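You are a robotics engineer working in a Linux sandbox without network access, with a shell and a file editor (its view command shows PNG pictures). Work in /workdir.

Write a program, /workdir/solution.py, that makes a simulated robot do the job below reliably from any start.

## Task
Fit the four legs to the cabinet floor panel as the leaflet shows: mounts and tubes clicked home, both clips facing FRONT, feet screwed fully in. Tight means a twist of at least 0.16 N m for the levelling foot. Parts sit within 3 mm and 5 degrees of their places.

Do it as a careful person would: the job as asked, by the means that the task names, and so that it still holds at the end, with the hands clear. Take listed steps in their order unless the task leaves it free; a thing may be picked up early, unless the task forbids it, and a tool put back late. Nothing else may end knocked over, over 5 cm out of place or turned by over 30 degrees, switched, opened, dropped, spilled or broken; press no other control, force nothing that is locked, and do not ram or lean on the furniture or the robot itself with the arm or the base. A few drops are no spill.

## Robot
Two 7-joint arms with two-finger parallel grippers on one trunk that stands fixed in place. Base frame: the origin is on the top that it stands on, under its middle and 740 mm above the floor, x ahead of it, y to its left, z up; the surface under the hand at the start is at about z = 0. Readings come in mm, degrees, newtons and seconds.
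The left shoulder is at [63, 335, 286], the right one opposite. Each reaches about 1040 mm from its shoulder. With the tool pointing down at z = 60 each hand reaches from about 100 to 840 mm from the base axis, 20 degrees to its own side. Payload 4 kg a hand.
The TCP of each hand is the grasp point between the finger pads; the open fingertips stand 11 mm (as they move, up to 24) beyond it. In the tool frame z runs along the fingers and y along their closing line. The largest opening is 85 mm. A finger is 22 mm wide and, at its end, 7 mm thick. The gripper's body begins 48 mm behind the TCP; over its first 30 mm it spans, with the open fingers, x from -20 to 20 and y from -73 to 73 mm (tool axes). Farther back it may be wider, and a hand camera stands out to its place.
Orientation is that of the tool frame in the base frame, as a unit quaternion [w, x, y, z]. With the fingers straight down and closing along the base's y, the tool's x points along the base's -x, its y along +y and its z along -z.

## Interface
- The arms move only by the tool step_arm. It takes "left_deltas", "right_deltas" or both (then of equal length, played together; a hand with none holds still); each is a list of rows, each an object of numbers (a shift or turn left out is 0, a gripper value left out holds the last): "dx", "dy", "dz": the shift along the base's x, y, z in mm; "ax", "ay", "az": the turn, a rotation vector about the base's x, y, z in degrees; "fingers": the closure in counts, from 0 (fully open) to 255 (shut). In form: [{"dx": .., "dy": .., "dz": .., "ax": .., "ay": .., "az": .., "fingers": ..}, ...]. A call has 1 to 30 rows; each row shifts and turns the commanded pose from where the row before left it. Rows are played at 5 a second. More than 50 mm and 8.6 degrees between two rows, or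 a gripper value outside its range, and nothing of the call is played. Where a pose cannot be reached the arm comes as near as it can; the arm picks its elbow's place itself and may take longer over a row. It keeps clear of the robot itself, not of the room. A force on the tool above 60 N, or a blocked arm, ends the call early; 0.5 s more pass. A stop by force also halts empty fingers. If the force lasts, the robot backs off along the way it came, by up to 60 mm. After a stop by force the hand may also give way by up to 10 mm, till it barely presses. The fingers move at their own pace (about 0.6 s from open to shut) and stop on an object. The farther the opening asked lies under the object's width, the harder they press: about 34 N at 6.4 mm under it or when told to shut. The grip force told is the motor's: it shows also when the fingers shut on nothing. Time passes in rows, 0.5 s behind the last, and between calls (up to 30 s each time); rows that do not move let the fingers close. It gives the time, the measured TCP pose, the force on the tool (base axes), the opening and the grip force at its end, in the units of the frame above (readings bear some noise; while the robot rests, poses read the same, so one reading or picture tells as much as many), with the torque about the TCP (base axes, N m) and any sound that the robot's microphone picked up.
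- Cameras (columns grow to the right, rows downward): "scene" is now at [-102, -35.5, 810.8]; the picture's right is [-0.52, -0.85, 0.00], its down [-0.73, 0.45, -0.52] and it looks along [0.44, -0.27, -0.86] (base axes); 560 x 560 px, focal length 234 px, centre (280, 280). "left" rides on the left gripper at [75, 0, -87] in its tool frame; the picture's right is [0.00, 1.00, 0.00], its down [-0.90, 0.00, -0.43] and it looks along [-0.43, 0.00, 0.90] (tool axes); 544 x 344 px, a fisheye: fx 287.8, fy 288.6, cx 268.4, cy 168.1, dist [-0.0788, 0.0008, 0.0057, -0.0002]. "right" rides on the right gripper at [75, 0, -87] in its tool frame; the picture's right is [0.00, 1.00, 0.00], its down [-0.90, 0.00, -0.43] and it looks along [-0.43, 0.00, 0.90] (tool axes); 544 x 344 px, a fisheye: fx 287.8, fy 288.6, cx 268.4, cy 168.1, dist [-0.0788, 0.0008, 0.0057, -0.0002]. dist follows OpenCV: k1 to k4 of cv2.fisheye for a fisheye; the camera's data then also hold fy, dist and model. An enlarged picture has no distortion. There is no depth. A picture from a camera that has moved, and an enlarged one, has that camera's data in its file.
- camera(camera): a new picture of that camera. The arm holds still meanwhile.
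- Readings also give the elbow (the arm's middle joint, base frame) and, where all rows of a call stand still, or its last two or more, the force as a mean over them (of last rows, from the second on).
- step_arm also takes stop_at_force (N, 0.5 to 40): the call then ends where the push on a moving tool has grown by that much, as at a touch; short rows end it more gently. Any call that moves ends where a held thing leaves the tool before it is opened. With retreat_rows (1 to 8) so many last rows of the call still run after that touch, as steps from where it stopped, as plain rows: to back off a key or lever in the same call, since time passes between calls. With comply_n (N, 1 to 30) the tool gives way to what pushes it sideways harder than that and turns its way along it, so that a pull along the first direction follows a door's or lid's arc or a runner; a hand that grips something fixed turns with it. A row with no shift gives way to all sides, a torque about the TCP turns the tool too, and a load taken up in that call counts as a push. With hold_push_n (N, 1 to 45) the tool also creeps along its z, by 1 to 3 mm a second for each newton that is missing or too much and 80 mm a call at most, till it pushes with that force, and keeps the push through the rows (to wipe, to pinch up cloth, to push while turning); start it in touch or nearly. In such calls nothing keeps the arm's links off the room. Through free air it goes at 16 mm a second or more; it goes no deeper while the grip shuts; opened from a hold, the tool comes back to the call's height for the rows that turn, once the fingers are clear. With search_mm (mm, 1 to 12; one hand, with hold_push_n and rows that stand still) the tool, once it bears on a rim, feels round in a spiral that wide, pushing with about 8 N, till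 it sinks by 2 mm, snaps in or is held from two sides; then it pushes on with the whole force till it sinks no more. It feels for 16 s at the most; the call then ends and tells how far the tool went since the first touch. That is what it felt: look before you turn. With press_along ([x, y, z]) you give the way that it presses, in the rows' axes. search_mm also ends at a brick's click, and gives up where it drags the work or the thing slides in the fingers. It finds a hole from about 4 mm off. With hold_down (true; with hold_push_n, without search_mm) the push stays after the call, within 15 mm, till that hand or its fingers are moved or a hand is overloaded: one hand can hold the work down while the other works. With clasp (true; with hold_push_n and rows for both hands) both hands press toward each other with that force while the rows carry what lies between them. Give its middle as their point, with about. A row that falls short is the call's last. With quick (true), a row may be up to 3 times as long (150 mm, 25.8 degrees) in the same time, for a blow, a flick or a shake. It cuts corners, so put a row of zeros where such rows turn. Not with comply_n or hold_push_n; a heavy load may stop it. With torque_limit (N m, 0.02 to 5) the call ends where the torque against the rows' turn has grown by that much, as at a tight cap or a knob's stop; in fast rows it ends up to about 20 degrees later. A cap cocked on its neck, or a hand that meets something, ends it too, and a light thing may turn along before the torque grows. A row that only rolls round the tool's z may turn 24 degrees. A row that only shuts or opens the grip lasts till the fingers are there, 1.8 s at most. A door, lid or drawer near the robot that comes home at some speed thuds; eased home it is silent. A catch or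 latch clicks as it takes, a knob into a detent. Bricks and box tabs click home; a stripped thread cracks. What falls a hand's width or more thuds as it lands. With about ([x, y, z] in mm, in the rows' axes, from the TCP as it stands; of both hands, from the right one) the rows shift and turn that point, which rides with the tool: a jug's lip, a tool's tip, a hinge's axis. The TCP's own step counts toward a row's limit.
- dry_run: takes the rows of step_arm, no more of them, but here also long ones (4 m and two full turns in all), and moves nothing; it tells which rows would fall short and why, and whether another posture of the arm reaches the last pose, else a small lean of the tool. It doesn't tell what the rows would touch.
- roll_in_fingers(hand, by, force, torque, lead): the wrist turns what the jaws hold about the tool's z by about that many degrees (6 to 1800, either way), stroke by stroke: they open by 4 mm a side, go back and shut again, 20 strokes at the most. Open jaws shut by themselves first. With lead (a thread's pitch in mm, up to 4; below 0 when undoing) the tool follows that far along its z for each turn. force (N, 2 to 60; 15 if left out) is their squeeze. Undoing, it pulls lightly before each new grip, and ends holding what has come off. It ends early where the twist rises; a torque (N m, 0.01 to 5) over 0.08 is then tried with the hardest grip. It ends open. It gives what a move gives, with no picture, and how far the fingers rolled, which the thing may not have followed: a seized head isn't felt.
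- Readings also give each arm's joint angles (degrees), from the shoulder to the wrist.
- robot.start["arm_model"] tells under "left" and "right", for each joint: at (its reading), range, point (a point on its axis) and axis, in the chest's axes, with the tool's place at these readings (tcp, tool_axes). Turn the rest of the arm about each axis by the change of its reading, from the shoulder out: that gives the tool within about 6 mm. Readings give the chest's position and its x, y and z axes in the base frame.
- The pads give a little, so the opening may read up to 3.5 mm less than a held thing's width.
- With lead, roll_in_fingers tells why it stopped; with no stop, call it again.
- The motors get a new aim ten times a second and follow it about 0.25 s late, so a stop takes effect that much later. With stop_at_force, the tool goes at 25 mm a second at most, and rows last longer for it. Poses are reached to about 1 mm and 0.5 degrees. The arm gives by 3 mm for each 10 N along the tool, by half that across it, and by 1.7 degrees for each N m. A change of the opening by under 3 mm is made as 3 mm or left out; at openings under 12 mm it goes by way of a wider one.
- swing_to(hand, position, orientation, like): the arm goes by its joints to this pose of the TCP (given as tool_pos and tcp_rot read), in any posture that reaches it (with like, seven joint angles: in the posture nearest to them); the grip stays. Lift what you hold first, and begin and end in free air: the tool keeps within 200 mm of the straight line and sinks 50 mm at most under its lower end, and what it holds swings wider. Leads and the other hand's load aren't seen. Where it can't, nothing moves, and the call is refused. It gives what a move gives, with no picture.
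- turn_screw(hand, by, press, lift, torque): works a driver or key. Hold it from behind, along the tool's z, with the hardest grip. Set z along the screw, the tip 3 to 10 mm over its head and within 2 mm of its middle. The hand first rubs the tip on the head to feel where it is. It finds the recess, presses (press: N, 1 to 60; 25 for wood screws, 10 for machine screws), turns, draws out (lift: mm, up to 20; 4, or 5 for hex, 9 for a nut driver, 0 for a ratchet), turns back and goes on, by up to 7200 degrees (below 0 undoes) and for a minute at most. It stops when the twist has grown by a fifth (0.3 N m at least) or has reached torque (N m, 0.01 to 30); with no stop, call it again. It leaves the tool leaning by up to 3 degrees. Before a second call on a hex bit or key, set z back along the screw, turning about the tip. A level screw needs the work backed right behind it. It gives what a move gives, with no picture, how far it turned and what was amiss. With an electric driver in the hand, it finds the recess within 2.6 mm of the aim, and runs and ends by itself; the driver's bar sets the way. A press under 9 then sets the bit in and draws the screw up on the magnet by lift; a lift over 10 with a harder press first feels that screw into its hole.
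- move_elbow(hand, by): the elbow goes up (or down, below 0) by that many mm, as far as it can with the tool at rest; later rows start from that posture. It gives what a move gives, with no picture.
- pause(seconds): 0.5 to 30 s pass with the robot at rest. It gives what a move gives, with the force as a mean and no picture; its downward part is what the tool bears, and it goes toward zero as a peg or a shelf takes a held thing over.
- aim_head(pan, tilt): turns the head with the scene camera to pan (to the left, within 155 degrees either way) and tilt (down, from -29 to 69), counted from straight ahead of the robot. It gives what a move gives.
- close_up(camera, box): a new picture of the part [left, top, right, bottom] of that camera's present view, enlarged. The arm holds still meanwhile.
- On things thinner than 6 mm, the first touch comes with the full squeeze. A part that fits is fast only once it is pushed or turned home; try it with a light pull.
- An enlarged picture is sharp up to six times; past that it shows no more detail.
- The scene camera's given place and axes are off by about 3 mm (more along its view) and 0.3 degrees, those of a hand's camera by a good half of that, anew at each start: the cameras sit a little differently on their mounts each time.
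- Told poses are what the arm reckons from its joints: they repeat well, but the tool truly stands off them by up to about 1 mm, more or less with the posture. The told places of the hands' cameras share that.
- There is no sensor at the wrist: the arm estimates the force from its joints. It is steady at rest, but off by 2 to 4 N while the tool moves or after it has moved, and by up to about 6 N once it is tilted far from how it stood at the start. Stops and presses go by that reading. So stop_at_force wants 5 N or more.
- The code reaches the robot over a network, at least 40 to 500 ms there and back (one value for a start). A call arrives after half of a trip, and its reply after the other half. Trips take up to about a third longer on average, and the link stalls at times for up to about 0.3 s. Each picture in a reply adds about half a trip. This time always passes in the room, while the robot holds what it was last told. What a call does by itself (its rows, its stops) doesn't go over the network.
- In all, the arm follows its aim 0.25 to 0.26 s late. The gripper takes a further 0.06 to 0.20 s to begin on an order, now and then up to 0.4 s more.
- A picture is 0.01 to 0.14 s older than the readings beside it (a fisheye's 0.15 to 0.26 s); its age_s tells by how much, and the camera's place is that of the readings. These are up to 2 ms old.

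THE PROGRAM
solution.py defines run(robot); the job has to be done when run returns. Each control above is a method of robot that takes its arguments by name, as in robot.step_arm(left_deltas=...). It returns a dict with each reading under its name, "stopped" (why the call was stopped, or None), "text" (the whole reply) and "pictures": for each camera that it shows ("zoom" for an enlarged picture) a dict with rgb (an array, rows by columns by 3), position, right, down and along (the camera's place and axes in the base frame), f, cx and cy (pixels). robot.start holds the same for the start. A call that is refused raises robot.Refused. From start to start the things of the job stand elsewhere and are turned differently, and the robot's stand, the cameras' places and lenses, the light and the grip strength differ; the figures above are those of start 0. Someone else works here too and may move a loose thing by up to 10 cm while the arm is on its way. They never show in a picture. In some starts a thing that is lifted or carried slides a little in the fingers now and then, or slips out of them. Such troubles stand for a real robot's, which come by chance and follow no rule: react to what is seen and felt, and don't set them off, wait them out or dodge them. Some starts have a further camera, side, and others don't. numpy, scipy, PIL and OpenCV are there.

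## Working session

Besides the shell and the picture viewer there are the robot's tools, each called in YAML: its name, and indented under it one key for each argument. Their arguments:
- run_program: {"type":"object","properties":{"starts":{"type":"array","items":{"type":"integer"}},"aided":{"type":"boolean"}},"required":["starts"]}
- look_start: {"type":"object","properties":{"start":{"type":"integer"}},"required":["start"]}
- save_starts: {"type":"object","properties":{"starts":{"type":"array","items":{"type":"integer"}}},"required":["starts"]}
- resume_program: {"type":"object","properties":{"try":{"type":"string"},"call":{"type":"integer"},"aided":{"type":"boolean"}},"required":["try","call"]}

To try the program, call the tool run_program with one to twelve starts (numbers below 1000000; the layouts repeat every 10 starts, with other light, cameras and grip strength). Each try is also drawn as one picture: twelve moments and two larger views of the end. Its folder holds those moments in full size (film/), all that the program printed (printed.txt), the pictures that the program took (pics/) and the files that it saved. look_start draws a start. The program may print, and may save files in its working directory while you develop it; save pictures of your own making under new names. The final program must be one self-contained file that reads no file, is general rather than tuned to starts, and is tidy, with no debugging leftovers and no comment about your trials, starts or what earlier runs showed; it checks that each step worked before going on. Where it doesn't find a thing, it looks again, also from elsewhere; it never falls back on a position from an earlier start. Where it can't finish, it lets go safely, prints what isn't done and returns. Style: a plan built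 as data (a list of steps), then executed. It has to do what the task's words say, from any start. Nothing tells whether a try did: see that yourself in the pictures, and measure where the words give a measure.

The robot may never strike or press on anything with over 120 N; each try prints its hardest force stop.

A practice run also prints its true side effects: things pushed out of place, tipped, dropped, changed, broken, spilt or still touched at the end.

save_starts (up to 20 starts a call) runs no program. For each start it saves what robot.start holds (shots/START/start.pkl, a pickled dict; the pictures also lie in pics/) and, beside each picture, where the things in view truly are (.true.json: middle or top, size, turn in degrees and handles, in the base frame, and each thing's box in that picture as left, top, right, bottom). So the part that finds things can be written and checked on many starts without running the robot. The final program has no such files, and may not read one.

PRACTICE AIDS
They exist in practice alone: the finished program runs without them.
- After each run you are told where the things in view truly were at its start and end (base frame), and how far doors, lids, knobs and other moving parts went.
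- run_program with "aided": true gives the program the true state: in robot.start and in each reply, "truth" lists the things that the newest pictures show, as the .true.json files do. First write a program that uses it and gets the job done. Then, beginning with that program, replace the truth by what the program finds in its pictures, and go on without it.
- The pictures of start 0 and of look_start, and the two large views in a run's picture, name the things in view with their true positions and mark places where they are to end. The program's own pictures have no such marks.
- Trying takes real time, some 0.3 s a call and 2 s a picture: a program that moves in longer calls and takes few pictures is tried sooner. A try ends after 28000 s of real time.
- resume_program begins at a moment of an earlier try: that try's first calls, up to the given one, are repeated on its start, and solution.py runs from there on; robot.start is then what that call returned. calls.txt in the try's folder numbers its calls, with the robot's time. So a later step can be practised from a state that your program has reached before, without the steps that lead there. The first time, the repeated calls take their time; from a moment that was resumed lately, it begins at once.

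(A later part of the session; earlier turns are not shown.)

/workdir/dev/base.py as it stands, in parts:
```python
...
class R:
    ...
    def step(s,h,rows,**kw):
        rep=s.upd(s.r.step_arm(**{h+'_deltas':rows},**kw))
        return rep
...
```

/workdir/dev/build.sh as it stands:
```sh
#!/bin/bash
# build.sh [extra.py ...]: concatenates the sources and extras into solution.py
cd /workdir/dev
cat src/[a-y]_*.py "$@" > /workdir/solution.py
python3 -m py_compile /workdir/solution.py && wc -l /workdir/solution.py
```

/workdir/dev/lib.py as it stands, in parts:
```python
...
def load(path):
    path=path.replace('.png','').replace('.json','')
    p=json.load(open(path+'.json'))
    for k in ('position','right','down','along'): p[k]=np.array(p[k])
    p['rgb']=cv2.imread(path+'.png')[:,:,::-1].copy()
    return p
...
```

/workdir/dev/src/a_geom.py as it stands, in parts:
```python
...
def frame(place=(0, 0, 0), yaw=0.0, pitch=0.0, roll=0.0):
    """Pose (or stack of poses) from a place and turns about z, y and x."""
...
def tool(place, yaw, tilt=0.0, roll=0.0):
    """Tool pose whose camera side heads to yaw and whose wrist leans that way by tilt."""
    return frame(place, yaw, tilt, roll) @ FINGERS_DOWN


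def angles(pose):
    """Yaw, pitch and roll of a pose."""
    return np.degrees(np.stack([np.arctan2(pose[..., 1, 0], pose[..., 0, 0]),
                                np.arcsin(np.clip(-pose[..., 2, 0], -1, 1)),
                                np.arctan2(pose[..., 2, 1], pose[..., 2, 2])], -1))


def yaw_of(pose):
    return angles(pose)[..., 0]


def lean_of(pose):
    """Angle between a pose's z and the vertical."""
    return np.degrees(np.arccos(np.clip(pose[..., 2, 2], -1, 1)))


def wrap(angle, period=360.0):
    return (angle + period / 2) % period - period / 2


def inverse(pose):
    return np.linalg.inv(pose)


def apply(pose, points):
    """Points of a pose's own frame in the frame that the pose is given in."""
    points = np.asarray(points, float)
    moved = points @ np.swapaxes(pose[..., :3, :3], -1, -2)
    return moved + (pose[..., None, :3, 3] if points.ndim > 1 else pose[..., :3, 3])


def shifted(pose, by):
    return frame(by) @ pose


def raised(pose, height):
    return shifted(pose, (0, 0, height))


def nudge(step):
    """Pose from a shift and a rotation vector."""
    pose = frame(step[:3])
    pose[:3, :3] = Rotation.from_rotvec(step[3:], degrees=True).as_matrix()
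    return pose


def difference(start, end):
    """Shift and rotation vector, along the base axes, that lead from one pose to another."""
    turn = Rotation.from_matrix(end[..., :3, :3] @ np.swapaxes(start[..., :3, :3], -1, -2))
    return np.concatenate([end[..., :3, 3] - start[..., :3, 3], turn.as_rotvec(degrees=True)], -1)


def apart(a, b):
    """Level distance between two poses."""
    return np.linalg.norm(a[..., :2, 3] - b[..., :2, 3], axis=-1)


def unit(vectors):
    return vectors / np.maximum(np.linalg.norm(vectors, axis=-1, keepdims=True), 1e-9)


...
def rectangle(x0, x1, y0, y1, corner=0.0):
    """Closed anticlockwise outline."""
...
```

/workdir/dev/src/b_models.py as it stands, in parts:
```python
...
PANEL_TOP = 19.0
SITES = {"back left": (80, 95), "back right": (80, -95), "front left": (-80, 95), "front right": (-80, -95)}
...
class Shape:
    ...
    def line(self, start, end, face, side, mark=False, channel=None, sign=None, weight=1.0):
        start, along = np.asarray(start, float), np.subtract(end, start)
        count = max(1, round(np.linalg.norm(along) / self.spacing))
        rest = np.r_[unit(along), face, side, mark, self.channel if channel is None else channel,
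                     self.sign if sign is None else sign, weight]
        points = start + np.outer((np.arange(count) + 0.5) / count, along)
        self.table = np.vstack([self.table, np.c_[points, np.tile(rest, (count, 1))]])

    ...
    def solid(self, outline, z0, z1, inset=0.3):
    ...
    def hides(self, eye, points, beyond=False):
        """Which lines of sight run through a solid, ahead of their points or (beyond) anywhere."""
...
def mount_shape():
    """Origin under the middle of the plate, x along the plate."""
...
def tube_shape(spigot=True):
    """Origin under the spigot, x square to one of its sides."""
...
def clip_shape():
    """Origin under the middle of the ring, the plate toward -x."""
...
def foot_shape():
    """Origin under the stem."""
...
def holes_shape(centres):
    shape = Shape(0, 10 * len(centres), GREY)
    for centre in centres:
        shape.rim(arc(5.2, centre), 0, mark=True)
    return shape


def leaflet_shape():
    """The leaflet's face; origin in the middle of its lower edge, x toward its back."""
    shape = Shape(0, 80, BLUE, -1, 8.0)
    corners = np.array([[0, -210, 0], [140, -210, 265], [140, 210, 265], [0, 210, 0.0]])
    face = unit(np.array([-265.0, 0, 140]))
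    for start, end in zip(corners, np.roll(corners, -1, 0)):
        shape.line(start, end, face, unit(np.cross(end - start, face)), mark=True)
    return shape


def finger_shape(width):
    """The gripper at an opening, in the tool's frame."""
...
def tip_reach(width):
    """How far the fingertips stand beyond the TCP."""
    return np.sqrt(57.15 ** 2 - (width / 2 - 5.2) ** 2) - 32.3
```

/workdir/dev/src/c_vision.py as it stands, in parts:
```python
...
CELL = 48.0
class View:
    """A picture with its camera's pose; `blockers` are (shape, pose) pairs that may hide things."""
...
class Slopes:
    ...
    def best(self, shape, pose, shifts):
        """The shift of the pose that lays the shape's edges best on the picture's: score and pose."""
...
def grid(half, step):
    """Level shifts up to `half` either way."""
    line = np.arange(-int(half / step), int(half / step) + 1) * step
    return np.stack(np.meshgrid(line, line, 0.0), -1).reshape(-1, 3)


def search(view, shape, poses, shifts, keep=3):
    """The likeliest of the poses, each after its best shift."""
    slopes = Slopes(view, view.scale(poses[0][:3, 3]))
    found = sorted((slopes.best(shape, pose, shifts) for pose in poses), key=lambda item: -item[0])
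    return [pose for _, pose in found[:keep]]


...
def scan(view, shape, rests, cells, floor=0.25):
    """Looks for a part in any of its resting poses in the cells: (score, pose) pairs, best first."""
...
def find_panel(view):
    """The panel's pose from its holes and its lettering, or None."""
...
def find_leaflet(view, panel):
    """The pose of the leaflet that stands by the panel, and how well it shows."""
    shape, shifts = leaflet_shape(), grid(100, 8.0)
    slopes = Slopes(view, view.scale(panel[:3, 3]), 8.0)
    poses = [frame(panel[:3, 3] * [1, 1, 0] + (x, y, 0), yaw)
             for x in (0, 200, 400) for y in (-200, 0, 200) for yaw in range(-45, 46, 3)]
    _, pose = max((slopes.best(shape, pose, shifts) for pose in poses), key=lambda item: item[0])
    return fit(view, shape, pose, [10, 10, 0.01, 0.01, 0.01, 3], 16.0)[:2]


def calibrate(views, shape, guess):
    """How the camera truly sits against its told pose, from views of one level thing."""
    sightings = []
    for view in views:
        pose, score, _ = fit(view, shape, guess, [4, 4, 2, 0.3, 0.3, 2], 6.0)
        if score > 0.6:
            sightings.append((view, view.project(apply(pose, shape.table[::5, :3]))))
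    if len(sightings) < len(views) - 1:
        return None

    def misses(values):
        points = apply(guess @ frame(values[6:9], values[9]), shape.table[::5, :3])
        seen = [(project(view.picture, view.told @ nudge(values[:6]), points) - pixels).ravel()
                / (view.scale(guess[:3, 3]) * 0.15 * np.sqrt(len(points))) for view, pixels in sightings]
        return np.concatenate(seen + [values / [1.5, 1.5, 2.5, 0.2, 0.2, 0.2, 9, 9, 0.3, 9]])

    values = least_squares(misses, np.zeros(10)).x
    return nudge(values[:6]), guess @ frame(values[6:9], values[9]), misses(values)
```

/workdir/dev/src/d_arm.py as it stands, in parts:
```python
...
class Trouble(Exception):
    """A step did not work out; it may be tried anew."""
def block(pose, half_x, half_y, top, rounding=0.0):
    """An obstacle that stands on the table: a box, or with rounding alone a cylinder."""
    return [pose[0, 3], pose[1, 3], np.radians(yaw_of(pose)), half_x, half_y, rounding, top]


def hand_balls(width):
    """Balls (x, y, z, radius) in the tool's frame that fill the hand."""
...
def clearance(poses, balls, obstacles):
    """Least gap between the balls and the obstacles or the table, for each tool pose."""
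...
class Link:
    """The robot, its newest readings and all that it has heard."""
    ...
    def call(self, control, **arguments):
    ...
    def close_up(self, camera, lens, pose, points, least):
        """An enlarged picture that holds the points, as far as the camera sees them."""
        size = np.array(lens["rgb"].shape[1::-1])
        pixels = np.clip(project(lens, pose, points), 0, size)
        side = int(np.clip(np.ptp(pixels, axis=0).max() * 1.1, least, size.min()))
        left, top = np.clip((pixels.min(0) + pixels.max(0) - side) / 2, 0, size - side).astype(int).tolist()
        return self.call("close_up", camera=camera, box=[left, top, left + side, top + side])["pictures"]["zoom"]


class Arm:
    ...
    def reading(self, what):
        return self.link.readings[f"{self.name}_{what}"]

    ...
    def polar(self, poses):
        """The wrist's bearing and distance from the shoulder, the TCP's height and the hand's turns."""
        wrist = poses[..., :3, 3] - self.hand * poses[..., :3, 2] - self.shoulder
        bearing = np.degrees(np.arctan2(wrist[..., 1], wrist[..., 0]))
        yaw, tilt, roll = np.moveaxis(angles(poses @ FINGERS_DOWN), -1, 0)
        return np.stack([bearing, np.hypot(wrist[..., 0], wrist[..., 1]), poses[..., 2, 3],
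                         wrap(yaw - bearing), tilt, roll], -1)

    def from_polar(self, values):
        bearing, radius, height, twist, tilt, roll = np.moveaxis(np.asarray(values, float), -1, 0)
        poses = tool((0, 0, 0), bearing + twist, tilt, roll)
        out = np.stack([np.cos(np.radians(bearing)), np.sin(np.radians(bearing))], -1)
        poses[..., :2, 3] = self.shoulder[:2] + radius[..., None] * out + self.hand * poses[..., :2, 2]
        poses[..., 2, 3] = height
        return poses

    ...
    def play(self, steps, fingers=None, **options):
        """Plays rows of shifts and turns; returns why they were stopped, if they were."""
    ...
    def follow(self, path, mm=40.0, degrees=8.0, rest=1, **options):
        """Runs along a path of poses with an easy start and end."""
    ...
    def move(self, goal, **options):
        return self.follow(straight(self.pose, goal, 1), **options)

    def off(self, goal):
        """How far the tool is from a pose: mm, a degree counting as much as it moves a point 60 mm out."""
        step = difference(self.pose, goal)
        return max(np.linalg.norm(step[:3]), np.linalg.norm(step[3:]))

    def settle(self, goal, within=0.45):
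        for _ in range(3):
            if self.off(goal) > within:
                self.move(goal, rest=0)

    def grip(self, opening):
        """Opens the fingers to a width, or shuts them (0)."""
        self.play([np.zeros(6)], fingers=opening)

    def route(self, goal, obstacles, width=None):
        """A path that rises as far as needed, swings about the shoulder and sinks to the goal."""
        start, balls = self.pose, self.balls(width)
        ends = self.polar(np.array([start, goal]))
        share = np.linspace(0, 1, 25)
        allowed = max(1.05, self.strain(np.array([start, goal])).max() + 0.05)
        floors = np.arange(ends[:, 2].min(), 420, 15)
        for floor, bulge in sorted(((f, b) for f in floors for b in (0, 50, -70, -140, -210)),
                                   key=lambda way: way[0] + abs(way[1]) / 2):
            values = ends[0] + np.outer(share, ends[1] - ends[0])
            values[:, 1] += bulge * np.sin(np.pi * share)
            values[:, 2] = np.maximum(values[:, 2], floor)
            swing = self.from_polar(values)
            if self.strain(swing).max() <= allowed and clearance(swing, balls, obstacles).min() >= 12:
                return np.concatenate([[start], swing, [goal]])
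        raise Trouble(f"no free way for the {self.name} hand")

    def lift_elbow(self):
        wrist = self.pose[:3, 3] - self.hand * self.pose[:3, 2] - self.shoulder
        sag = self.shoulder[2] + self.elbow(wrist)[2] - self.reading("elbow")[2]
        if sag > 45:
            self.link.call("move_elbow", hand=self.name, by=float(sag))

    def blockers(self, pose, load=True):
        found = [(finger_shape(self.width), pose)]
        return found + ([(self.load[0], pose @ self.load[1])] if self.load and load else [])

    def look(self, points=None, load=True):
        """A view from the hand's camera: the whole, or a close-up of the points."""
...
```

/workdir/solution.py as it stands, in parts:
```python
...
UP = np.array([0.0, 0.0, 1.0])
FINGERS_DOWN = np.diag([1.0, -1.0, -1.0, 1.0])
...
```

```bash
cd /workdir/dev; python3 - <<'E'
p='src/b_models.py'; s=open(p).read()
s=s.replace('''        shape.line(start, end, face, unit(np.cross(end - start, face)), mark=True)
    return shape
''','''        shape.line(start, end, face, unit(np.cross(end - start, face)), mark=True)
    shape.solid(rectangle(0, 193, -210, 210), 0, 265)
    shape.solids[0] = np.vstack([shape.solids[0], np.r_[face, -0.3]])
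    return shape
''')
s=s.rstrip()+'''


class Kind:
    """A sort of part. Heights count from the part's origin, `seat` from the panel's top.

    rests: resting poses, each with the yaws to try; floors: least scores of a scan and of a fit;
    footprint: half sizes and rounding; turns: those about z that leave it as it was;
    width, opening: the fingers on it and round it; jaws: the ways that they may face;
    contact, tip: heights of the grip and of the fingertips; entry: how far it slides in;
    push: the force that clicks it home; yaw: its turn on the panel.
    """

    def __init__(self, name, count, shape, **traits):
        self.name, self.count, self.shape, self.loose_shape = name, count, shape, shape
        self.top, self.jaws, self.push, self.yaw = shape.corners[:, 2].max(), np.arange(0, 360, 15), 0, 0.0
        self.__dict__.update(traits)

    def grasp(self, jaw, tilt):
        """The tool's pose in the part's frame."""
        lean = np.radians(tilt)
        overlap = np.maximum((self.contact - self.tip - 11 * abs(np.sin(lean))) / np.cos(lean), 6.5)
        back = np.multiply.outer(overlap - tip_reach(self.width), UP)
        return tool(self.contact * UP, jaw, tilt) @ frame(back)


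MOUNT = Kind("mount", 4, mount_shape(), rests=[(frame(19 * UP), np.arange(0, 180, 7.5))], floors=(0.68, 0.72),
             footprint=(33, 15, 9), turns=(0, 180), width=41.5, opening=62, contact=19, tip=7,
             seat=0, entry=11, push=40, yaw=90.0)
TUBE = Kind("tube", 4, tube_shape(), loose_shape=tube_shape(False), rests=[(frame(10 * UP), [0])],
            floors=(0.66, 0.42), footprint=(0, 0, 17), turns=(0, 90, 180, 270), width=34, opening=56,
            contact=68, tip=51.5, seat=9, entry=20, push=24)
CLIP = Kind("clip", 2, clip_shape(), rests=[(frame(), np.arange(0, 360, 12))], floors=(0.58, 0.55),
            footprint=(12, 6, 16), turns=(0,), width=42, opening=54, contact=15, tip=6, jaws=np.array([0, 180]),
            seat=29, entry=70, yaw=1.5)
FOOT = Kind("foot", 4, foot_shape(), rests=[(frame(), [0]), (frame(8 * UP), [0])], floors=(0.78, 0.8),
            footprint=(0, 0, 26), turns=np.arange(0, 360, 15), width=51.5, opening=68, contact=38, tip=30.5,
            seat=89, entry=10)
KINDS = (MOUNT, FOOT, CLIP, TUBE)
HOLE_PAIR, LEAFLET = holes_shape([(0, -32), (0, 32)]), leaflet_shape()
THREAD_PITCH, THREAD_LENGTH = 4.0, 12.0


'''
open(p,'w').write(s)
p='src/c_vision.py'; s=open(p).read()
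s=s.replace("shape, shifts = leaflet_shape(), grid(100, 8.0)","shape, shifts = LEAFLET, grid(100, 8.0)")
s=s.replace("return nudge(values[:6]), guess @ frame(values[6:9], values[9]), misses(values)","return nudge(values[:6])")
open(p,'w').write(s.rstrip()+'\n\n\n')
E
cat > src/e_world.py <<'E'
# ---------------------------------------------------------------- what is where

LEVEL = [3, 3, 0.01, 0.01, 0.01, 8]  # spread of a fit that may only shift and turn on the table
CELLS = np.array([(x, y, 0) for x in np.arange(-130, 800, CELL) for y in np.arange(-1000, 1000, CELL)], float)


class Part:
    def __init__(self, kind, pose):
        self.kind, self.pose, self.tries = kind, pose, 0

    def obstacle(self, margin=0.0):
        half_x, half_y, rounding = self.kind.footprint
        return block(self.pose, half_x, half_y, self.pose[2, 3] + self.kind.top, rounding + margin)


class Site:
    """The place of one leg, and the parts that sit there."""

    def __init__(self, pose):
        self.pose, self.kinds = pose, []

    def home(self, kind):
        return self.pose @ frame(kind.seat * UP, kind.yaw)

    def parts(self):
        return [Part(kind, self.home(kind)) for kind in self.kinds]

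    def target(self):
        """The shape that the next part goes into or over, its pose and the height of its mouth."""
        for kind in (TUBE, MOUNT):
            if kind in self.kinds:
                return kind.loose_shape, self.home(kind), kind.seat + kind.top
        return HOLE_PAIR, self.pose, 0.0


class World:
    """The panel, the leaflet and the parts, as far as they have been seen."""

    def __init__(self, shoulders):
        self.panel, self.leaflet, self.sites, self.loose = None, None, {}, []
        self.robot = [block(frame(shoulder), 0, 0, 340, 50) for shoulder in shoulders]
        self.robot += [block(frame(), 0, 0, 900, 40), block(frame(), 80, 50, 45)]

    def set_panel(self, pose):
        self.panel = pose
        self.sites = {name: Site(pose @ frame((x, y, 0))) for name, (x, y) in SITES.items()}

    def parts(self, but=None):
        """All known parts but one loose part or those of one site."""
        seated = [part for site in self.sites.values() if site is not but for part in site.parts()]
        return seated + [part for part in self.loose if part is not but]

    def missing(self, kind):
        return kind.count - sum(part.kind is kind for part in self.parts())

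    def obstacles(self, but=None):
        found = self.robot + [part.obstacle() for part in self.parts(but)]
        middle = self.panel @ frame((-5, 0, 0))
        found += [block(middle, 135, 150, PANEL_TOP), block(middle, 154, 118, 12), block(middle, 98, 168, 12)]
        if self.leaflet is None:
            return found + [block(self.panel @ frame((285, 0, 0)), 105, 260, 270)]
        return found + [block(self.leaflet @ frame((96 + k * 14, 0, 0)), 100 - k * 14, 214, 53 * (k + 1) + 3)
                        for k in range(5)]

    def hazards(self):
        """What a travelling hand passes over: obstacles, parts that may have been moved, and clutter."""
        if self.panel is None:
            return self.robot + [block(frame(), 2000, 2000, 270)]
        unseen = 105 if self.missing(TUBE) > 0 else 45
        return self.obstacles() + [part.obstacle(100) for part in self.loose] + [block(frame(), 2000, 2000, unseen)]

    def take_in(self, view, kinds, cells=CELLS):
        """Adds the parts of these kinds that a view shows and that aren't known yet."""
        if self.leaflet is not None:
            view.blockers.append((LEAFLET, self.leaflet))
        for kind in kinds:
            for score, pose in scan(view, kind.loose_shape, kind.rests, cells, kind.floors[0]):
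                if not self.explained(view, kind, pose):
                    pose, score, _ = fit(view, kind.loose_shape, pose, LEVEL)
                    if score > kind.floors[1]:
                        self.loose.append(Part(kind, pose))

    def explained(self, view, kind, pose):
        """Whether a find stands where a known part does, or is only a known part's picture."""
        crown = apply(pose, [0.9 * kind.top * UP])
        for part in self.parts():
            back = inverse(part.pose)
            if apart(pose, part.pose) < 32 or (kind is not CLIP and part.kind.shape.hides(
                    apply(back, view.eye), apply(back, crown), True)[0]):
                return True
        return False


E
cat > src/f_job.py <<'E'
# ---------------------------------------------------------------- the job

TILTS = np.array([0, 7, -7, 14, -14, 22, -22, 30, -30, 40, -40])
ABOVE = 60.0  # the hand looks at a part from this far over its grasp


class Job:
    def __init__(self, robot):
        self.link = Link(robot)
        self.arms = [Arm(self.link, name) for name in ("right", "left")]
        self.world = World([arm.shoulder for arm in self.arms])
        self.arm, self.held = self.arms[0], None

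    # ------------------------------------------------------------ travelling

    def travel(self, goal, opening=None):
        """Takes the working hand over everything to a pose."""
        arm = self.arm
        if opening is not None and abs(arm.width - opening) > 3:
            arm.grip(opening)
        stop = arm.follow(arm.route(goal, self.world.hazards()))
        self.check_hold()
        if stop:
            raise Trouble(f"the {arm.name} arm was stopped on its way: {stop}")
        arm.lift_elbow()
        arm.settle(goal, 1.5)
        if arm.off(goal) > 4:
            raise Trouble(f"the {arm.name} hand fell short of its goal")

    def park(self):
        arm = self.arm
        if not arm.parked:
            self.travel(arm.from_polar([45 if arm.name == "left" else -90, 300, 330, 0, 0, 0]))
            arm.parked = True

    def use(self, arm):
        if arm is not self.arm:
            self.park()
            self.arm = arm

    def clear_away(self):
        for arm in self.arms[::-1] if self.arm is self.arms[1] else self.arms:
            self.use(arm)
        self.park()

    # ------------------------------------------------------------ finding

    def views(self):
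        """Views of the whole bench, one after the other: from the head, then from each hand."""
        self.clear_away()
        lens = self.link.call("camera", camera="scene")["pictures"]["scene"]
        self.overview = View(lens)
        gaze = self.overview.eye - self.overview.pose[:3, 2] * self.overview.eye[2] / self.overview.pose[2, 2]
        for across in (0, 380, -380):
            patch = gaze + [(x, y + across, 20) for x in (-300, 300) for y in (-220, 220)]
            yield View(self.link.close_up("scene", lens, self.overview.pose, patch, 90))
        for arm, bearings in zip(self.arms, ((-105, -55, 0, 55), (0, -55))):
            self.use(arm)
            for bearing in bearings:
                for tilt in (0, -25):
                    self.travel(arm.from_polar([bearing, 330, 310, 0, tilt, 0]), 85)
                    yield arm.look()

    def survey(self):
        """Finds the panel, the leaflet and the loose parts."""
        world, waiting = self.world, []
        for view in self.views():
            waiting.append(view)
            if world.panel is None:
                panel = find_panel(view)
                if panel is None:
                    continue
                world.set_panel(panel)
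                leaflet, score = find_leaflet(self.overview, panel)
                world.leaflet = leaflet if score > 0.4 else None
            while waiting:
                world.take_in(waiting.pop(), [kind for kind in KINDS if world.missing(kind) > 0])
            if all(world.missing(kind) <= 0 for kind in KINDS):
                return
        if world.panel is None:
            raise Trouble("the panel was not found")

    def look_round(self, kind, near=None):
        """Looks for a part anew: round a place first, then all over the bench."""
        world, known = self.world, len(self.world.loose)
        if near is not None:
            cells = CELLS[np.linalg.norm(CELLS[:, :2] - near[:2, 3], axis=1) < 200]
            for pose in self.lookouts(near):
                self.travel(pose, 85)
                world.take_in(self.arm.look(), [kind], cells)
                if len(world.loose) > known:
                    return
        for view in self.views():
            world.take_in(view, [kind])
            if len(world.loose) > known:
                return

    def lookouts(self, place):
        """Two poses from which the working hand's camera sees the bench round a place."""
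        arm = self.arm
        poses = tool((0, 0, 0), *np.meshgrid(np.arange(0, 360, 15), (-15, 0, 15, 30))).reshape(-1, 4, 4)
        camera = poses @ arm.mounting
        eye = camera[:, :3, 3] + camera[:, :3, 2] * (330 / -camera[:, 2, 2:3])
        poses[:, :3, 3] = place[:3, 3] * [1, 1, 0] - eye
        costs = self.cost(arm, poses, 85, self.world.hazards(), 15) + lean_of(camera @ FINGERS_DOWN) / 15
        first = np.argmin(costs)
        second = np.argmin(costs + 20 * (abs(wrap(yaw_of(poses) - yaw_of(poses[first]))) < 60))
        return [poses[k] for k in (first, second) if costs[k] < 100]

    def sight(self, shape, guess, spread, slack, least, pivot=0.0):
        """The pose of a thing that stands within `slack` of a guess, from a close-up; else None."""
        points = apply(guess, shape.table[::4, :3])
        view = self.arm.look(np.vstack([points + (x, y, 0) for x in (-slack, slack) for y in (-slack, slack)]))
        turns = (0, -8, 8, -16, 16) if spread[5] > 5 else (0,)
        starts = search(view, shape, [guess @ frame(yaw=turn) for turn in turns], grid(slack, 2.0), 2)
        fits = [fit(view, shape, start, spread, axes=frame(apply(start, pivot * UP))) for start in starts + [guess]]
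        pose, score, count = max(fits, key=lambda item: item[1])
        return pose if score > least and count > shape.least / 2 else None

    def calibrate(self):
        """Finds how the working hand's camera sits, by looking at one site from several sides."""
        arm, world = self.arm, self.world
        options = []
        for site in world.sites.values():
            shape, pose, mouth = site.target()
            bearing = arm.polar(tool(site.pose[:3, 3], 0))[0]
            poses = np.array([tool(apply(site.pose, (mouth + height) * UP), bearing + twist)
                              for twist, height in ((115, 120), (40, 70), (-40, 120), (-115, 70))])
            options.append((self.cost(arm, poses, 85, world.obstacles(), 10).sum(), poses, shape, pose))
        _, poses, shape, pose = min(options, key=lambda option: option[0])
        views, points = [], apply(pose, shape.table[::4, :3])
        for goal in poses:
            self.travel(goal, 85)
            views.append(arm.look(np.vstack([points + (x, y, 0) for x in (-10, 10) for y in (-10, 10)])))
        guess = search(views[0], shape, [pose], grid(12, 2.0))[0]
        correction = calibrate(views, shape, guess)
        if correction is None:
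            raise Trouble(f"the {arm.name} camera could not be calibrated")
        arm.correction, arm.calibrated = correction, True

    # ------------------------------------------------------------ choosing grasps

    @staticmethod
    def cost(arm, poses, opening, obstacles, least=0.0):
        """How awkward each tool pose is; 100 and more: not to be used."""
        strain, gap = arm.strain(poses), clearance(poses, hand_balls(opening), obstacles) - least
        return 6 * strain ** 2 + 100 * (strain > 1) + 4 * np.exp(-np.maximum(gap, -5) / 6) + 100 * (gap < 0)

    def place_costs(self, arm, kind, site, grasps):
        """For each of the part's like turns and each grasp: the tool's last pose and its cost."""
        poses = (site.home(kind) @ frame(yaw=np.array(kind.turns)))[:, None] @ grasps
        return poses, self.cost(arm, poses, kind.opening, self.world.obstacles(site))

    def choose(self, parts, site, arms):
        """The handiest part, arm and grasp (in the part's frame) for a site."""
        kind, options = parts[0].kind, []
        jaws, tilts = (values.ravel() for values in np.meshgrid(kind.jaws, TILTS))
        grasps = kind.grasp(jaws, tilts)
        for arm in arms:
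            costs = self.place_costs(arm, kind, site, grasps)[1].min(0) + abs(tilts) / 8
            costs += 2 * (arm is not self.arm) + 2 * (not arm.calibrated)
            if kind is MOUNT:
                costs += abs(np.cos(np.radians(jaws)))
            for part in parts:
                total = costs + self.cost(arm, part.pose @ grasps, kind.opening, self.world.obstacles(part))
                options.append((total.min() + 3 * part.tries, part, arm, grasps[total.argmin()]))
        cost, part, arm, grasp = min(options, key=lambda option: option[0])
        if cost >= 100:
            raise Trouble(f"no {kind.name} can be reached")
        return part, arm, grasp

    # ------------------------------------------------------------ picking

    def pick(self, kind, site):
        world = self.world
        if not any(part.kind is kind for part in world.loose):
            self.look_round(kind)
        parts = [part for part in world.loose if part.kind is kind]
        if not parts:
            raise Trouble(f"no {kind.name} was found")
        part, arm, grasp = self.choose(parts, site, self.arms)
        self.use(arm)
        if not arm.calibrated:
            self.calibrate()
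        part.tries += 1
        self.travel(raised(part.pose @ grasp, ABOVE), kind.opening)
        spread = [3, 3, 1.5, 0.01, 0.01, 8 if kind in (MOUNT, CLIP) else 0.01]
        pose = self.sight(kind.loose_shape, part.pose, spread, 14, 0.55)
        if pose is None:
            world.loose.remove(part)
            self.look_round(kind, part.pose)
            raise Trouble(f"the {kind.name} was not where it had been seen")
        part.pose = pose
        goal = pose @ grasp
        arm.move(raised(goal, ABOVE - 10), rest=0)
        stop = arm.move(goal, mm=5, stop_at_force=12)
        if not stop:
            arm.settle(goal, 0.8)
            arm.grip(0)
        if stop or abs(arm.width - kind.width + 0.7) > 3:
            self.let_go(kind, ABOVE)
            raise Trouble(f"the fingers missed the {kind.name}")
        world.loose.remove(part)
        self.held, arm.load = part, (kind.shape, inverse(arm.pose) @ pose)
        arm.move(raised(arm.pose, 40), mm=8)
        self.check_hold()
        self.sight_load(first=True)

    def let_go(self, kind, height):
        """Opens the fingers and rises."""
        arm = self.arm
        self.held, arm.load = None, None
        arm.grip(kind.opening)
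        arm.move(raised(arm.pose, height), mm=20)

    def check_hold(self):
        """Notices a part that has left the fingers, and looks for it."""
        if self.held and self.arm.width < self.held.kind.width - 8:
            kind, self.held, self.arm.load = self.held.kind, None, None
            self.look_round(kind, self.arm.pose)
            raise Trouble(f"the {kind.name} slipped out of the fingers")

    def sight_load(self, first=False):
        """Measures how the part sits in the fingers."""
        arm, kind = self.arm, self.held.kind
        guess = arm.pose @ arm.load[1]
        points = apply(guess, kind.shape.table[::4, :3])
        view = arm.look(np.vstack([points + 6 * UP, points - 12 * UP]), load=False)
        axes = arm.pose.copy()
        axes[:3, 3] = apply(guess, kind.contact * UP)
        turns = np.arange(-45, 45, 7.5) if first and kind is TUBE else (0,)
        spin = 0.01 if kind is FOOT else 4
        fits = [fit(view, kind.shape, guess @ frame(yaw=turn), [1.5, 0.7, 1.5, 0.5, 2.5, spin], axes=axes)
                for turn in turns]
        pose, score, _ = max(fits, key=lambda item: item[1])
        if score < 0.4:
            raise Trouble(f"the {kind.name} in the fingers could not be made out")
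        arm.load = (kind.shape, inverse(arm.pose) @ pose)

    # ------------------------------------------------------------ fitting

    def placement(self, site):
        """The turn of the held part on its site that suits the arm best."""
        arm, kind = self.arm, self.held.kind
        poses, costs = self.place_costs(arm, kind, site, inverse(arm.load[1])[None])
        costs = costs[:, 0] + abs(arm.polar(poses[:, 0])[:, 3] - arm.polar(arm.pose)[3]) / 120
        return kind.turns[np.argmin(costs)]

    def goal(self, site, turn):
        return site.home(self.held.kind) @ frame(yaw=turn) @ inverse(self.arm.load[1])

    def viewpoint(self, site, goal):
        """A pose near the site from which the camera sees its mouth past the held part."""
        arm, kind = self.arm, self.held.kind
        shape, pose, _ = site.target()
        ahead = frame(yaw=yaw_of(goal @ FINGERS_DOWN))
        options = []
        for shift in [(x, y, z) for x in (0, -35, -55, -75, -95) for y in (0, -45, 45) for z in (25, 55)]:
            candidate = shifted(goal, apply(ahead, shift) + kind.entry * UP)
            view = View(arm.lens, blockers=arm.blockers(candidate))
            view.pose = candidate @ arm.mounting
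            rows = view.edges(shape, pose)[0]
            seen = rows[rows[:, 2] > shape.table[:, 2].max() - 1, 11].sum()
            hindrance = self.cost(arm, candidate, kind.width, self.world.obstacles(), 12)
            options.append((seen, hindrance + np.linalg.norm(shift) / 60, candidate))
        most = max(option[0] for option in options)
        return min(options, key=lambda option: option[1] - 15 * option[0] / most)[2]

    def sight_site(self, site):
        """Measures where the mouth of a site is."""
        shape, pose, mouth = site.target()
        spread = [3, 3, 0.7, 0.01, 0.01, 0.01 if TUBE in site.kinds else 2]
        found = self.sight(shape, pose, spread, 10, 0.55)
        if found is None:
            raise Trouble("the place for the part could not be made out")
        moved = found @ inverse(pose) @ site.pose
        site.pose = frame(np.r_[moved[:2, 3], PANEL_TOP], yaw_of(moved))

    def insert(self, site):
        """Brings the held part into its place and clicks it home."""
        arm, kind = self.arm, self.held.kind
        turn = self.placement(site)
        self.travel(self.viewpoint(site, self.goal(site, turn)))
        self.sight_load()
        self.sight_site(site)
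        goal = self.goal(site, turn)
        hover = raised(goal, kind.entry + 4)
        arm.follow(np.array([arm.pose, raised(hover, 14), hover]), mm=12)
        arm.settle(hover)
        stop = arm.play([(0, 0, -1.2, 0, 0, 0)] * 10, stop_at_force=8)
        if not stop:
            pieces = int(np.ceil((kind.entry - 5) / 2.5))
            arm.play([(0, 0, (5 - kind.entry) / pieces, 0, 0, 0)] * pieces + [np.zeros(6)], stop_at_force=8)
        self.check_hold()
        short = arm.pose[2, 3] - goal[2, 3]
        if short > 4.5:
            arm.move(raised(arm.pose, kind.entry + 20 - short), mm=8)
            raise Trouble(f"the {kind.name} did not go in")
        since = len(self.link.sounds)
        if kind.push:
            arm.press(kind.push)
        self.let_go(kind, kind.entry + ABOVE - 10 if kind is CLIP else ABOVE)
        site.kinds.append(kind)
        if kind.push and not self.link.heard("snap", since):
            raise Trouble(f"the {kind.name} did not click")

    def fit_part(self, kind, name):
        site = self.world.sites[name]
        if kind not in site.kinds:
            if self.held is None:
                self.pick(kind, site)
            self.insert(site)

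    # ------------------------------------------------------------ screwing

    def strokes(self, site):
        """The arm, the tilt and the span of yaws that turn a site's foot best."""
        options = []
        for arm in self.arms:
            yaws = arm.polar(tool(site.pose[:3, 3], 0))[0] + np.arange(-125, 126, 5)
            for tilt in TILTS:
                poses = raised(site.home(FOOT), -THREAD_LENGTH) @ FOOT.grasp(yaws - yaw_of(site.pose), tilt)
                free = self.cost(arm, poses, FOOT.opening, self.world.obstacles(site), 10) < 100
                edges = np.flatnonzero(np.diff(np.r_[0, free, 0])).reshape(-1, 2)
                for first, end in edges:
                    low, high = yaws[[first, end - 1]] - yaw_of(site.pose)
                    worth = high - low - 6 * abs(tilt) - 60 * (arm is not self.arm) - 60 * (not arm.calibrated)
                    options.append((worth, arm, tilt, low, high))
        if not options:
            raise Trouble("the foot cannot be reached")
        return max(options, key=lambda option: option[0])[1:]

    def screw(self, name):
        """Turns a foot in, stroke by stroke, till it is tight."""
        site = self.world.sites[name]
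        arm, tilt, low, high = self.strokes(site)
        self.use(arm)
        if not arm.calibrated:
            self.calibrate()
        pace = 8.0 if tilt else 20.0

        def path(first, last, sunk, sinking):
            share = np.linspace(0, 1, 2 + int(abs(last - first) / 4))
            return (site.home(FOOT) @ frame(np.outer(sunk + share * sinking, -UP))
                    @ FOOT.grasp(first + share * (last - first), tilt))

        self.travel(raised(path(high, high, 0, 0)[0], 40), FOOT.opening)
        pose = self.sight(FOOT.shape, site.home(FOOT), [2, 2, 3, 1, 1, 0.01], 6, 0.55, FOOT.top)
        if pose is None:
            raise Trouble("the foot could not be made out")
        turned, full = 0.0, THREAD_LENGTH / THREAD_PITCH * 360
        arm.move(path(high, high, 0, 0)[0], mm=10)
        while turned < full + 400:
            sunk = min(turned / 360 * THREAD_PITCH, THREAD_LENGTH)
            quick = turned < full - 160
            span = min(high - low, full - 150 - turned) if quick else high - low
            stroke = path(high, high - span, sunk, span / 360 * THREAD_PITCH)
            arm.settle(stroke[0])
            arm.grip(0)
            before = arm.pose
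            if quick:
                stop = arm.follow(stroke, degrees=pace, torque_limit=0.35)
            else:
                stop = arm.follow(stroke, mm=10, degrees=2.5, torque_limit=0.2)
            done = float(-wrap(yaw_of(arm.pose) - yaw_of(before) + span / 2) + span / 2)
            turned += done
            if stop:
                break
            arm.grip(FOOT.opening)
            back = path(high - done, high, min(turned / 360 * THREAD_PITCH, THREAD_LENGTH), 0)
            arm.follow(back, degrees=pace)
        self.let_go(FOOT, 40)


PLAN = ([("find the panel and the parts", Job.survey, ())]
        + [(f"click the {name} {kind.name} home", Job.fit_part, (kind, name)) for kind in (MOUNT, TUBE) for name in SITES]
        + [(f"slide the {name} clip on", Job.fit_part, (CLIP, name)) for name in SITES if name.startswith("front")]
        + [step for name in SITES for step in ((f"set the {name} foot in", Job.fit_part, (FOOT, name)),
                                               (f"screw the {name} foot tight", Job.screw, (name,)))]
        + [("take the hands away", Job.clear_away, ())])


def run(robot):
    job = Job(robot)
    for number, (title, action, arguments) in enumerate(PLAN):
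        for _ in range(5):
            try:
                action(job, *arguments)
                break
            except Trouble as trouble:
                print(f"{title}: {trouble}")
        else:
            print("Not done: " + "; ".join(step[0] for step in PLAN[number:]))
            return
    print("All four legs are fitted.")
E
python3 - <<'E'
p='/workdir/dev/src/d_arm.py'; s=open(p).read()
s=s.replace('''    def route(self''','''    def press(self, force):
        """Pushes straight down with a force, then eases off."""
        for push, rows in ((force, 8), (2, 3)):
            self.play(np.zeros((rows, 6)), hold_push_n=push, press_along=[0, 0, -1])

    def route(self''')
open(p,'w').write(s)
E
cat > x_log.py <<'E'


import time as _t, traceback as _tb, pickle as _pk
np.set_printoptions(suppress=True,precision=1,linewidth=220)
_F=open('log.txt','a'); _J=[None]
def _show(T): return np.r_[T[:3,3],angles(T)]
def _log(*a):
    _F.write('%6.1f '%_J[0].link.readings['clock']+' '.join(str(x) for x in a)+'\n'); _F.flush()
def _truth(p,r=70):
    return ' '.join('%s(%d,%d,%d)%d/%d'%(t['name'][-4:],*t['centre'],t['yaw'],t['tilt']) for t in _J[0].link.readings.get('truth',[]) if 'centre' in t and np.hypot(t['centre'][0]-p[0],t['centre'][1]-p[1])<r and t['name'][-4:] in('ount','tube','clip','foot'))
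_init=Job.__init__
def _i(self,robot): _init(self,robot); _J[0]=self; self.link.n=0
Job.__init__=_i
_call=Link.call
def _c(self,control,**kw):
    r=_call(self,control,**kw); self.n+=1
    a=_J[0].arm; o={k:v for k,v in kw.items() if not k.endswith('deltas')}
    heard=[l for l in r['text'].splitlines() if l.startswith('heard')]
    if control not in('close_up','camera'):
        rows=kw.get(a.name+'_deltas',[])
        _log('  #%d'%self.n,control[:4],a.name[0],len(rows),o or '',_show(a.pose@FINGERS_DOWN),'F',np.array(a.reading('ft_force')),'T',[round(x,2) for x in a.reading('torque')],'w',a.reading('width'),(r['stopped'] or '')[:110],*heard,_truth(a.pose[:3,3],45))
    return r
Link.call=_c
_LF=[]
_fit=fit
def fit(view,shape,*a,**k):
    r=_fit(view,shape,*a,**k); _LF.append((view,shape,r)); return r
def _keep(tag):
    if not _LF: return ''
    v,s,(p,sc,n)=max(_LF,key=lambda x:x[2][1]); k=_J[0].link.n
    im=(255*(v.picture['rgb']/255.)**0.7).astype(np.uint8)[:,:,::-1].copy()
    rows,px,_=v.edges(s,p)
    for r,q in zip(rows,px): cv2.circle(im,(int(q[0]*16),int(q[1]*16)),18,[(0,255,0),(0,0,255),(255,128,0)][int(r[9])],-1,cv2.LINE_AA,4)
    cv2.imwrite('o%03d_%s.jpg'%(k,tag),im)
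    _pk.dump(dict(pose=v.pose,picture={a:b for a,b in v.picture.items() if a!='rgb'},jpg=cv2.imencode('.png',v.picture['rgb'])[1],tool=_J[0].arm.pose,width=_J[0].arm.width,fit=p,load=_J[0].arm.load and _J[0].arm.load[1]),open('v%03d_%s.pkl'%(k,tag),'wb'))
    return 'score %.2f n %d'%(sc,n)
def _wrap(cls,name,after=None,keep=False):
    f=getattr(cls,name)
    def g(self,*a,**k):
        _LF.clear(); job=_J[0]
        if not after: _log(name.upper(),*[getattr(x,'name',x if isinstance(x,str) else '') for x in a])
        try: r=f(self,*a,**k)
        except Trouble as e:
            _log(name,'TROUBLE',e,_keep(name) if keep else ''); raise
        if after: _log(name,after(job,r,*a),_keep(name) if keep else '')
        return r
    setattr(cls,name,g); return f,g
_wrap(Job,'sight',lambda j,r,s,g,*a:'None' if r is None else '%s d %s'%(_show(r),difference(g,r)),True)
_wrap(Job,'sight_load',lambda j,r,*a:'%s contact %s'%(j.held.kind.name,np.r_[apply(FINGERS_DOWN@j.arm.load[1],j.held.kind.contact*UP),angles(inverse(FINGERS_DOWN@j.arm.load[1]))]),True)
_wrap(Job,'calibrate',lambda j,r:difference(np.eye(4),j.arm.correction))
_wrap(Job,'choose',lambda j,r,*a:'%s %s grasp %s'%(r[1].name,_show(r[0].pose),angles(r[2]@FINGERS_DOWN)))
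_wrap(Job,'strokes',lambda j,r,*a:(r[0].name,)+tuple(np.round(r[1:]).tolist()))
_wrap(World,'take_in',lambda j,r,*a:' '.join('%s%d'%(k.name[0],k.count-j.world.missing(k)) for k in KINDS))
for _n in('pick','insert','look_round'): _wrap(Job,_n)
def _step(title,f):
    def g(job,*a):
        _log('=====',title,'call',job.link.n); f(job,*a)
        if f is Job.survey: _log(' '.join('%s(%d,%d,%d)'%(p.kind.name[0],*p.pose[:3,3]) for p in job.world.loose))
    return g
PLAN=[(t,_step(t,f),a) for t,f,a in PLAN]
_run=run
def run(robot):
    t0=_t.time()
    try: _run(robot)
    except Exception: print(_tb.format_exc()[-900:])
    j=_J[0]; print('sim %.0f real %.0f calls %d'%(j.link.readings['clock'],_t.time()-t0,j.link.n),' '.join(s[7:] for s in j.link.sounds))
E
./build.sh x_log.py
```

```text
1391 /workdir/solution.py
```

run_program:
  starts: [0,2,9]
  aided: true

```text
start 0: the program ran to its end; ended at 395 s after 226 calls; force stops 0; side effects: none; picture: runs/014_start0/film.png
truly, at the start (base frame, mm): toe kick clip middle [449.0, -89.0, 14.0], turned -73.0 degrees; toe kick clip middle [540.0, -42.0, 14.0], turned -130.0 degrees; leg mount middle [299.0, -49.0, 28.0], turned 25.0 degrees; leg tube middle [439.0, -572.0, 55.0], turned -91.0 degrees; levelling foot middle [570.0, -625.0, 22.0], turned -86.0 degrees; leg mount middle [266.0, 24.0, 28.0], turned 25.0 degrees; leg tube middle [359.0, -570.0, 55.0], turned -91.0 degrees; levelling foot middle [20.0, -577.0, 22.0], turned 55.0 degrees; leg mount middle [195.0, -96.0, 28.0], turned 25.0 degrees; leg tube middle [279.0, -569.0, 55.0], turned -91.0 degrees; levelling foot middle [277.0, -649.0, 30.0], turned -91.0 degrees; leg mount middle [162.0, -24.0, 28.0], turned 25.0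 degrees; leg tube middle [199.0, -567.0, 55.0], turned -91.0 degrees; levelling foot middle [108.0, -489.0, 22.0], turned -23.0 degrees; drilled block middle [318.0, -609.0, 15.0], turned -91.0 degrees; cup hinge middle [481.0, 188.0, 42.0], turned -93.0 degrees
truly, at the end (base frame, mm): toe kick clip middle [241.0, -235.0, 62.0], turned -88.0 degrees; toe kick clip middle [540.0, -42.0, 14.0], turned -130.0 degrees; leg mount middle [406.0, -425.0, 28.0], turned -90.0 degrees; leg tube middle [406.0, -425.0, 73.0], turned -90.0 degrees; levelling foot middle [570.0, -625.0, 22.0], turned -86.0 degrees; leg mount middle [406.0, -235.0, 28.0], turned -90.0 degrees; leg tube middle [406.0, -235.0, 73.0], turned -1.0 degrees; levelling foot middle [20.0, -577.0, 22.0], turned 55.0 degrees; leg mount middle [246.0, -235.0, 28.0], turned -90.0 degrees; leg tube middle [246.0, -235.0, 73.0], turned -91.0 degrees; levelling foot middle [277.0, -649.0, 30.0], turned -91.0 degrees; leg mount middle [246.0, -425.0, 28.0], turned -90.0 degrees; leg tube middle [246.0, -425.0, 73.0], turned -91.0 degrees; levelling foot middle [108.0, -489.0, 22.0], turned -23.0 degrees; cabinet floor panel middle [321.0, -330.0, 10.0], turned -90.0 degrees; drilled board middle [232.0, -35.0, 10.0], turned -65.0 degrees
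click the front left mount home: the mount did not go in
click the front right mount home: the mount did not go in
click the front left tube home: the tube did not go in
click the front left tube home: the tube did not go in
click the front left tube home: the tube did not go in
slide the front right clip on: no clip can be reached
slide the front right clip on: no clip can be reached
slide the front right clip on: no clip can be reached
slide the front right clip on: no clip can be reached
slide the front right clip on: no clip can be reached
Not done: slide the front right clip on; set the back left foot in; screw the back left foot tight; set the back right foot in; screw the back right foot tight; set the front left foot in; screw the front left foot tight; set the front right foot in; screw the front right foot tight; take the hands away
sim 395 real 218 calls 226 snap snap snap snap snap snap snap snap

start 2: the program ran to its end; ended at 326 s after 206 calls; force stops 0; side effects: cl leg is still touched; picture: runs/014_start2/film.png
truly, at the start (base frame, mm): toe kick clip middle [474.0, 140.0, 14.0], turned -79.0 degrees; toe kick clip middle [538.0, 238.0, 14.0], turned -77.0 degrees; leg mount middle [376.0, 174.0, 28.0], turned -2.0 degrees; leg tube middle [456.0, -325.0, 55.0], turned -96.0 degrees; levelling foot middle [589.0, -360.0, 22.0], turned 108.0 degrees; leg mount middle [379.0, 254.0, 28.0], turned -2.0 degrees; leg tube middle [377.0, -316.0, 55.0], turned -96.0 degrees; levelling foot middle [368.0, -396.0, 30.0], turned -96.0 degrees; leg mount middle [262.0, 178.0, 28.0], turned -2.0 degrees; leg tube middle [297.0, -308.0, 55.0], turned -96.0 degrees; levelling foot middle [289.0, -387.0, 30.0], turned -96.0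 degrees; leg mount middle [265.0, 258.0, 28.0], turned -2.0 degrees; leg tube middle [218.0, -300.0, 55.0], turned -96.0 degrees; levelling foot middle [209.0, -379.0, 30.0], turned -96.0 degrees; leaflet middle [642.0, -33.0, 133.0], turned -91.0 degrees; cabinet floor panel middle [370.0, -80.0, 10.0], turned -90.0 degrees
truly, at the end (base frame, mm): toe kick clip middle [474.0, 140.0, 14.0], turned -79.0 degrees; toe kick clip middle [538.0, 238.0, 14.0], turned -77.0 degrees; leg mount middle [456.0, 14.0, 28.0], turned 90.0 degrees; leg tube middle [296.0, -176.0, 113.0], turned -126.0 degrees; levelling foot middle [589.0, -360.0, 22.0], turned 108.0 degrees; leg mount middle [456.0, -176.0, 28.0], turned 90.0 degrees; leg tube middle [296.0, 14.0, 73.0], turned -89.0 degrees; levelling foot middle [368.0, -396.0, 30.0], turned -96.0 degrees; leg mount middle [296.0, 14.0, 28.0], turned 90.0 degrees; leg tube middle [456.0, -176.0, 73.0], turned -90.0 degrees; levelling foot middle [289.0, -387.0, 30.0], turned -96.0 degrees; leg mount middle [296.0, -176.0, 28.0], turned -90.0 degrees; leg tube middle [456.0, 14.0, 73.0], turned -90.0 degrees; levelling foot middle [209.0, -379.0, 30.0], turned -96.0 degrees; cabinet floor panel middle [371.0, -81.0, 10.0], turned -90.0 degrees; drilled block middle [333.0, -352.0, 15.0], turned -96.0 degrees
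click the front right tube home: the tube did not go in
click the front right tube home: the tube did not go in
click the front right tube home: the tube did not go in
click the front right tube home: the tube did not go in
click the front right tube home: the tube did not go in
Not done: click the front right tube home; slide the front left clip on; slide the front right clip on; set the back left foot in; screw the back left foot tight; set the back right foot in; screw the back right foot tight; set the front left foot in; screw the front left foot tight; set the front right foot in; screw the front right foot tight; take the hands away
sim 326 real 186 calls 206 snap snap snap snap snap snap snap

start 9: the program ran to its end; ended at 442 s after 270 calls; force stops 0; side effects: cl foot is still touched; picture: runs/014_start9/film.png
truly, at the start (base frame, mm): toe kick clip middle [398.0, -269.0, 14.0], turned -96.0 degrees; toe kick clip middle [464.0, -186.0, 14.0], turned -77.0 degrees; leg mount middle [238.0, -237.0, 28.0], turned -6.0 degrees; leg tube middle [390.0, -702.0, 55.0], turned -90.0 degrees; levelling foot middle [495.0, -775.0, 22.0], turned -43.0 degrees; leg mount middle [246.0, -157.0, 28.0], turned -6.0 degrees; leg tube middle [310.0, -702.0, 55.0], turned -90.0 degrees; levelling foot middle [71.0, -468.0, 22.0], turned -124.0 degrees; leg mount middle [125.0, -225.0, 28.0], turned -6.0 degrees; leg tube middle [230.0, -702.0, 55.0], turned -90.0 degrees; levelling foot middle [-3.0, -640.0, 22.0], turned -100.0 degrees; leg mount middle [133.0, -146.0, 28.0], turned -6.0 degrees; leg tube middle [150.0, -702.0, 55.0], turned -90.0 degrees; levelling foot middle [31.0, -772.0, 22.0], turned 102.0 degrees; drilled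 block middle [270.0, -742.0, 15.0], turned -90.0 degrees; cup hinge middle [431.0, 38.0, 42.0], turned -93.0 degrees
truly, at the end (base frame, mm): toe kick clip middle [190.0, -574.0, 62.0], turned -96.0 degrees; toe kick clip middle [189.0, -385.0, 62.0], turned -88.0 degrees; leg mount middle [355.0, -574.0, 28.0], turned -90.0 degrees; leg tube middle [195.0, -575.0, 73.0], turned -89.0 degrees; levelling foot middle [324.0, -368.0, 164.0], turned -13.0 degrees; leg mount middle [354.0, -384.0, 28.0], turned -91.0 degrees; leg tube middle [354.0, -384.0, 73.0], turned -2.0 degrees; levelling foot middle [71.0, -468.0, 22.0], turned -124.0 degrees; leg mount middle [195.0, -575.0, 28.0], turned -90.0 degrees; leg tube middle [194.0, -385.0, 73.0], turned 1.0 degrees; levelling foot middle [-3.0, -640.0, 22.0], turned -100.0 degrees; leg mount middle [194.0, -385.0, 28.0], turned -89.0 degrees; leg tube middle [355.0, -574.0, 73.0], turned -89.0 degrees; levelling foot middle [31.0, -772.0, 22.0], turned 102.0 degrees; cabinet floor panel middle [270.0, -480.0, 10.0], turned -90.0 degrees; leaflet middle [548.0, -466.0, 133.0], turned -90.0 degrees
click the front right mount home: the mount did not go in
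click the back left tube home: the tube did not go in
click the front right tube home: the tube did not go in
click the front right tube home: the tube did not go in
set the back left foot in: the place for the part could not be made out
set the back left foot in: the place for the part could not be made out
set the back left foot in: the place for the part could not be made out
set the back left foot in: the place for the part could not be made out
set the back left foot in: the place for the part could not be made out
Not done: set the back left foot in; screw the back left foot tight; set the back right foot in; screw the back right foot tight; set the front left foot in; screw the front left foot tight; set the front right foot in; screw the front right foot tight; take the hands away
sim 442 real 268 calls 270 snap snap snap snap snap snap snap snap
```

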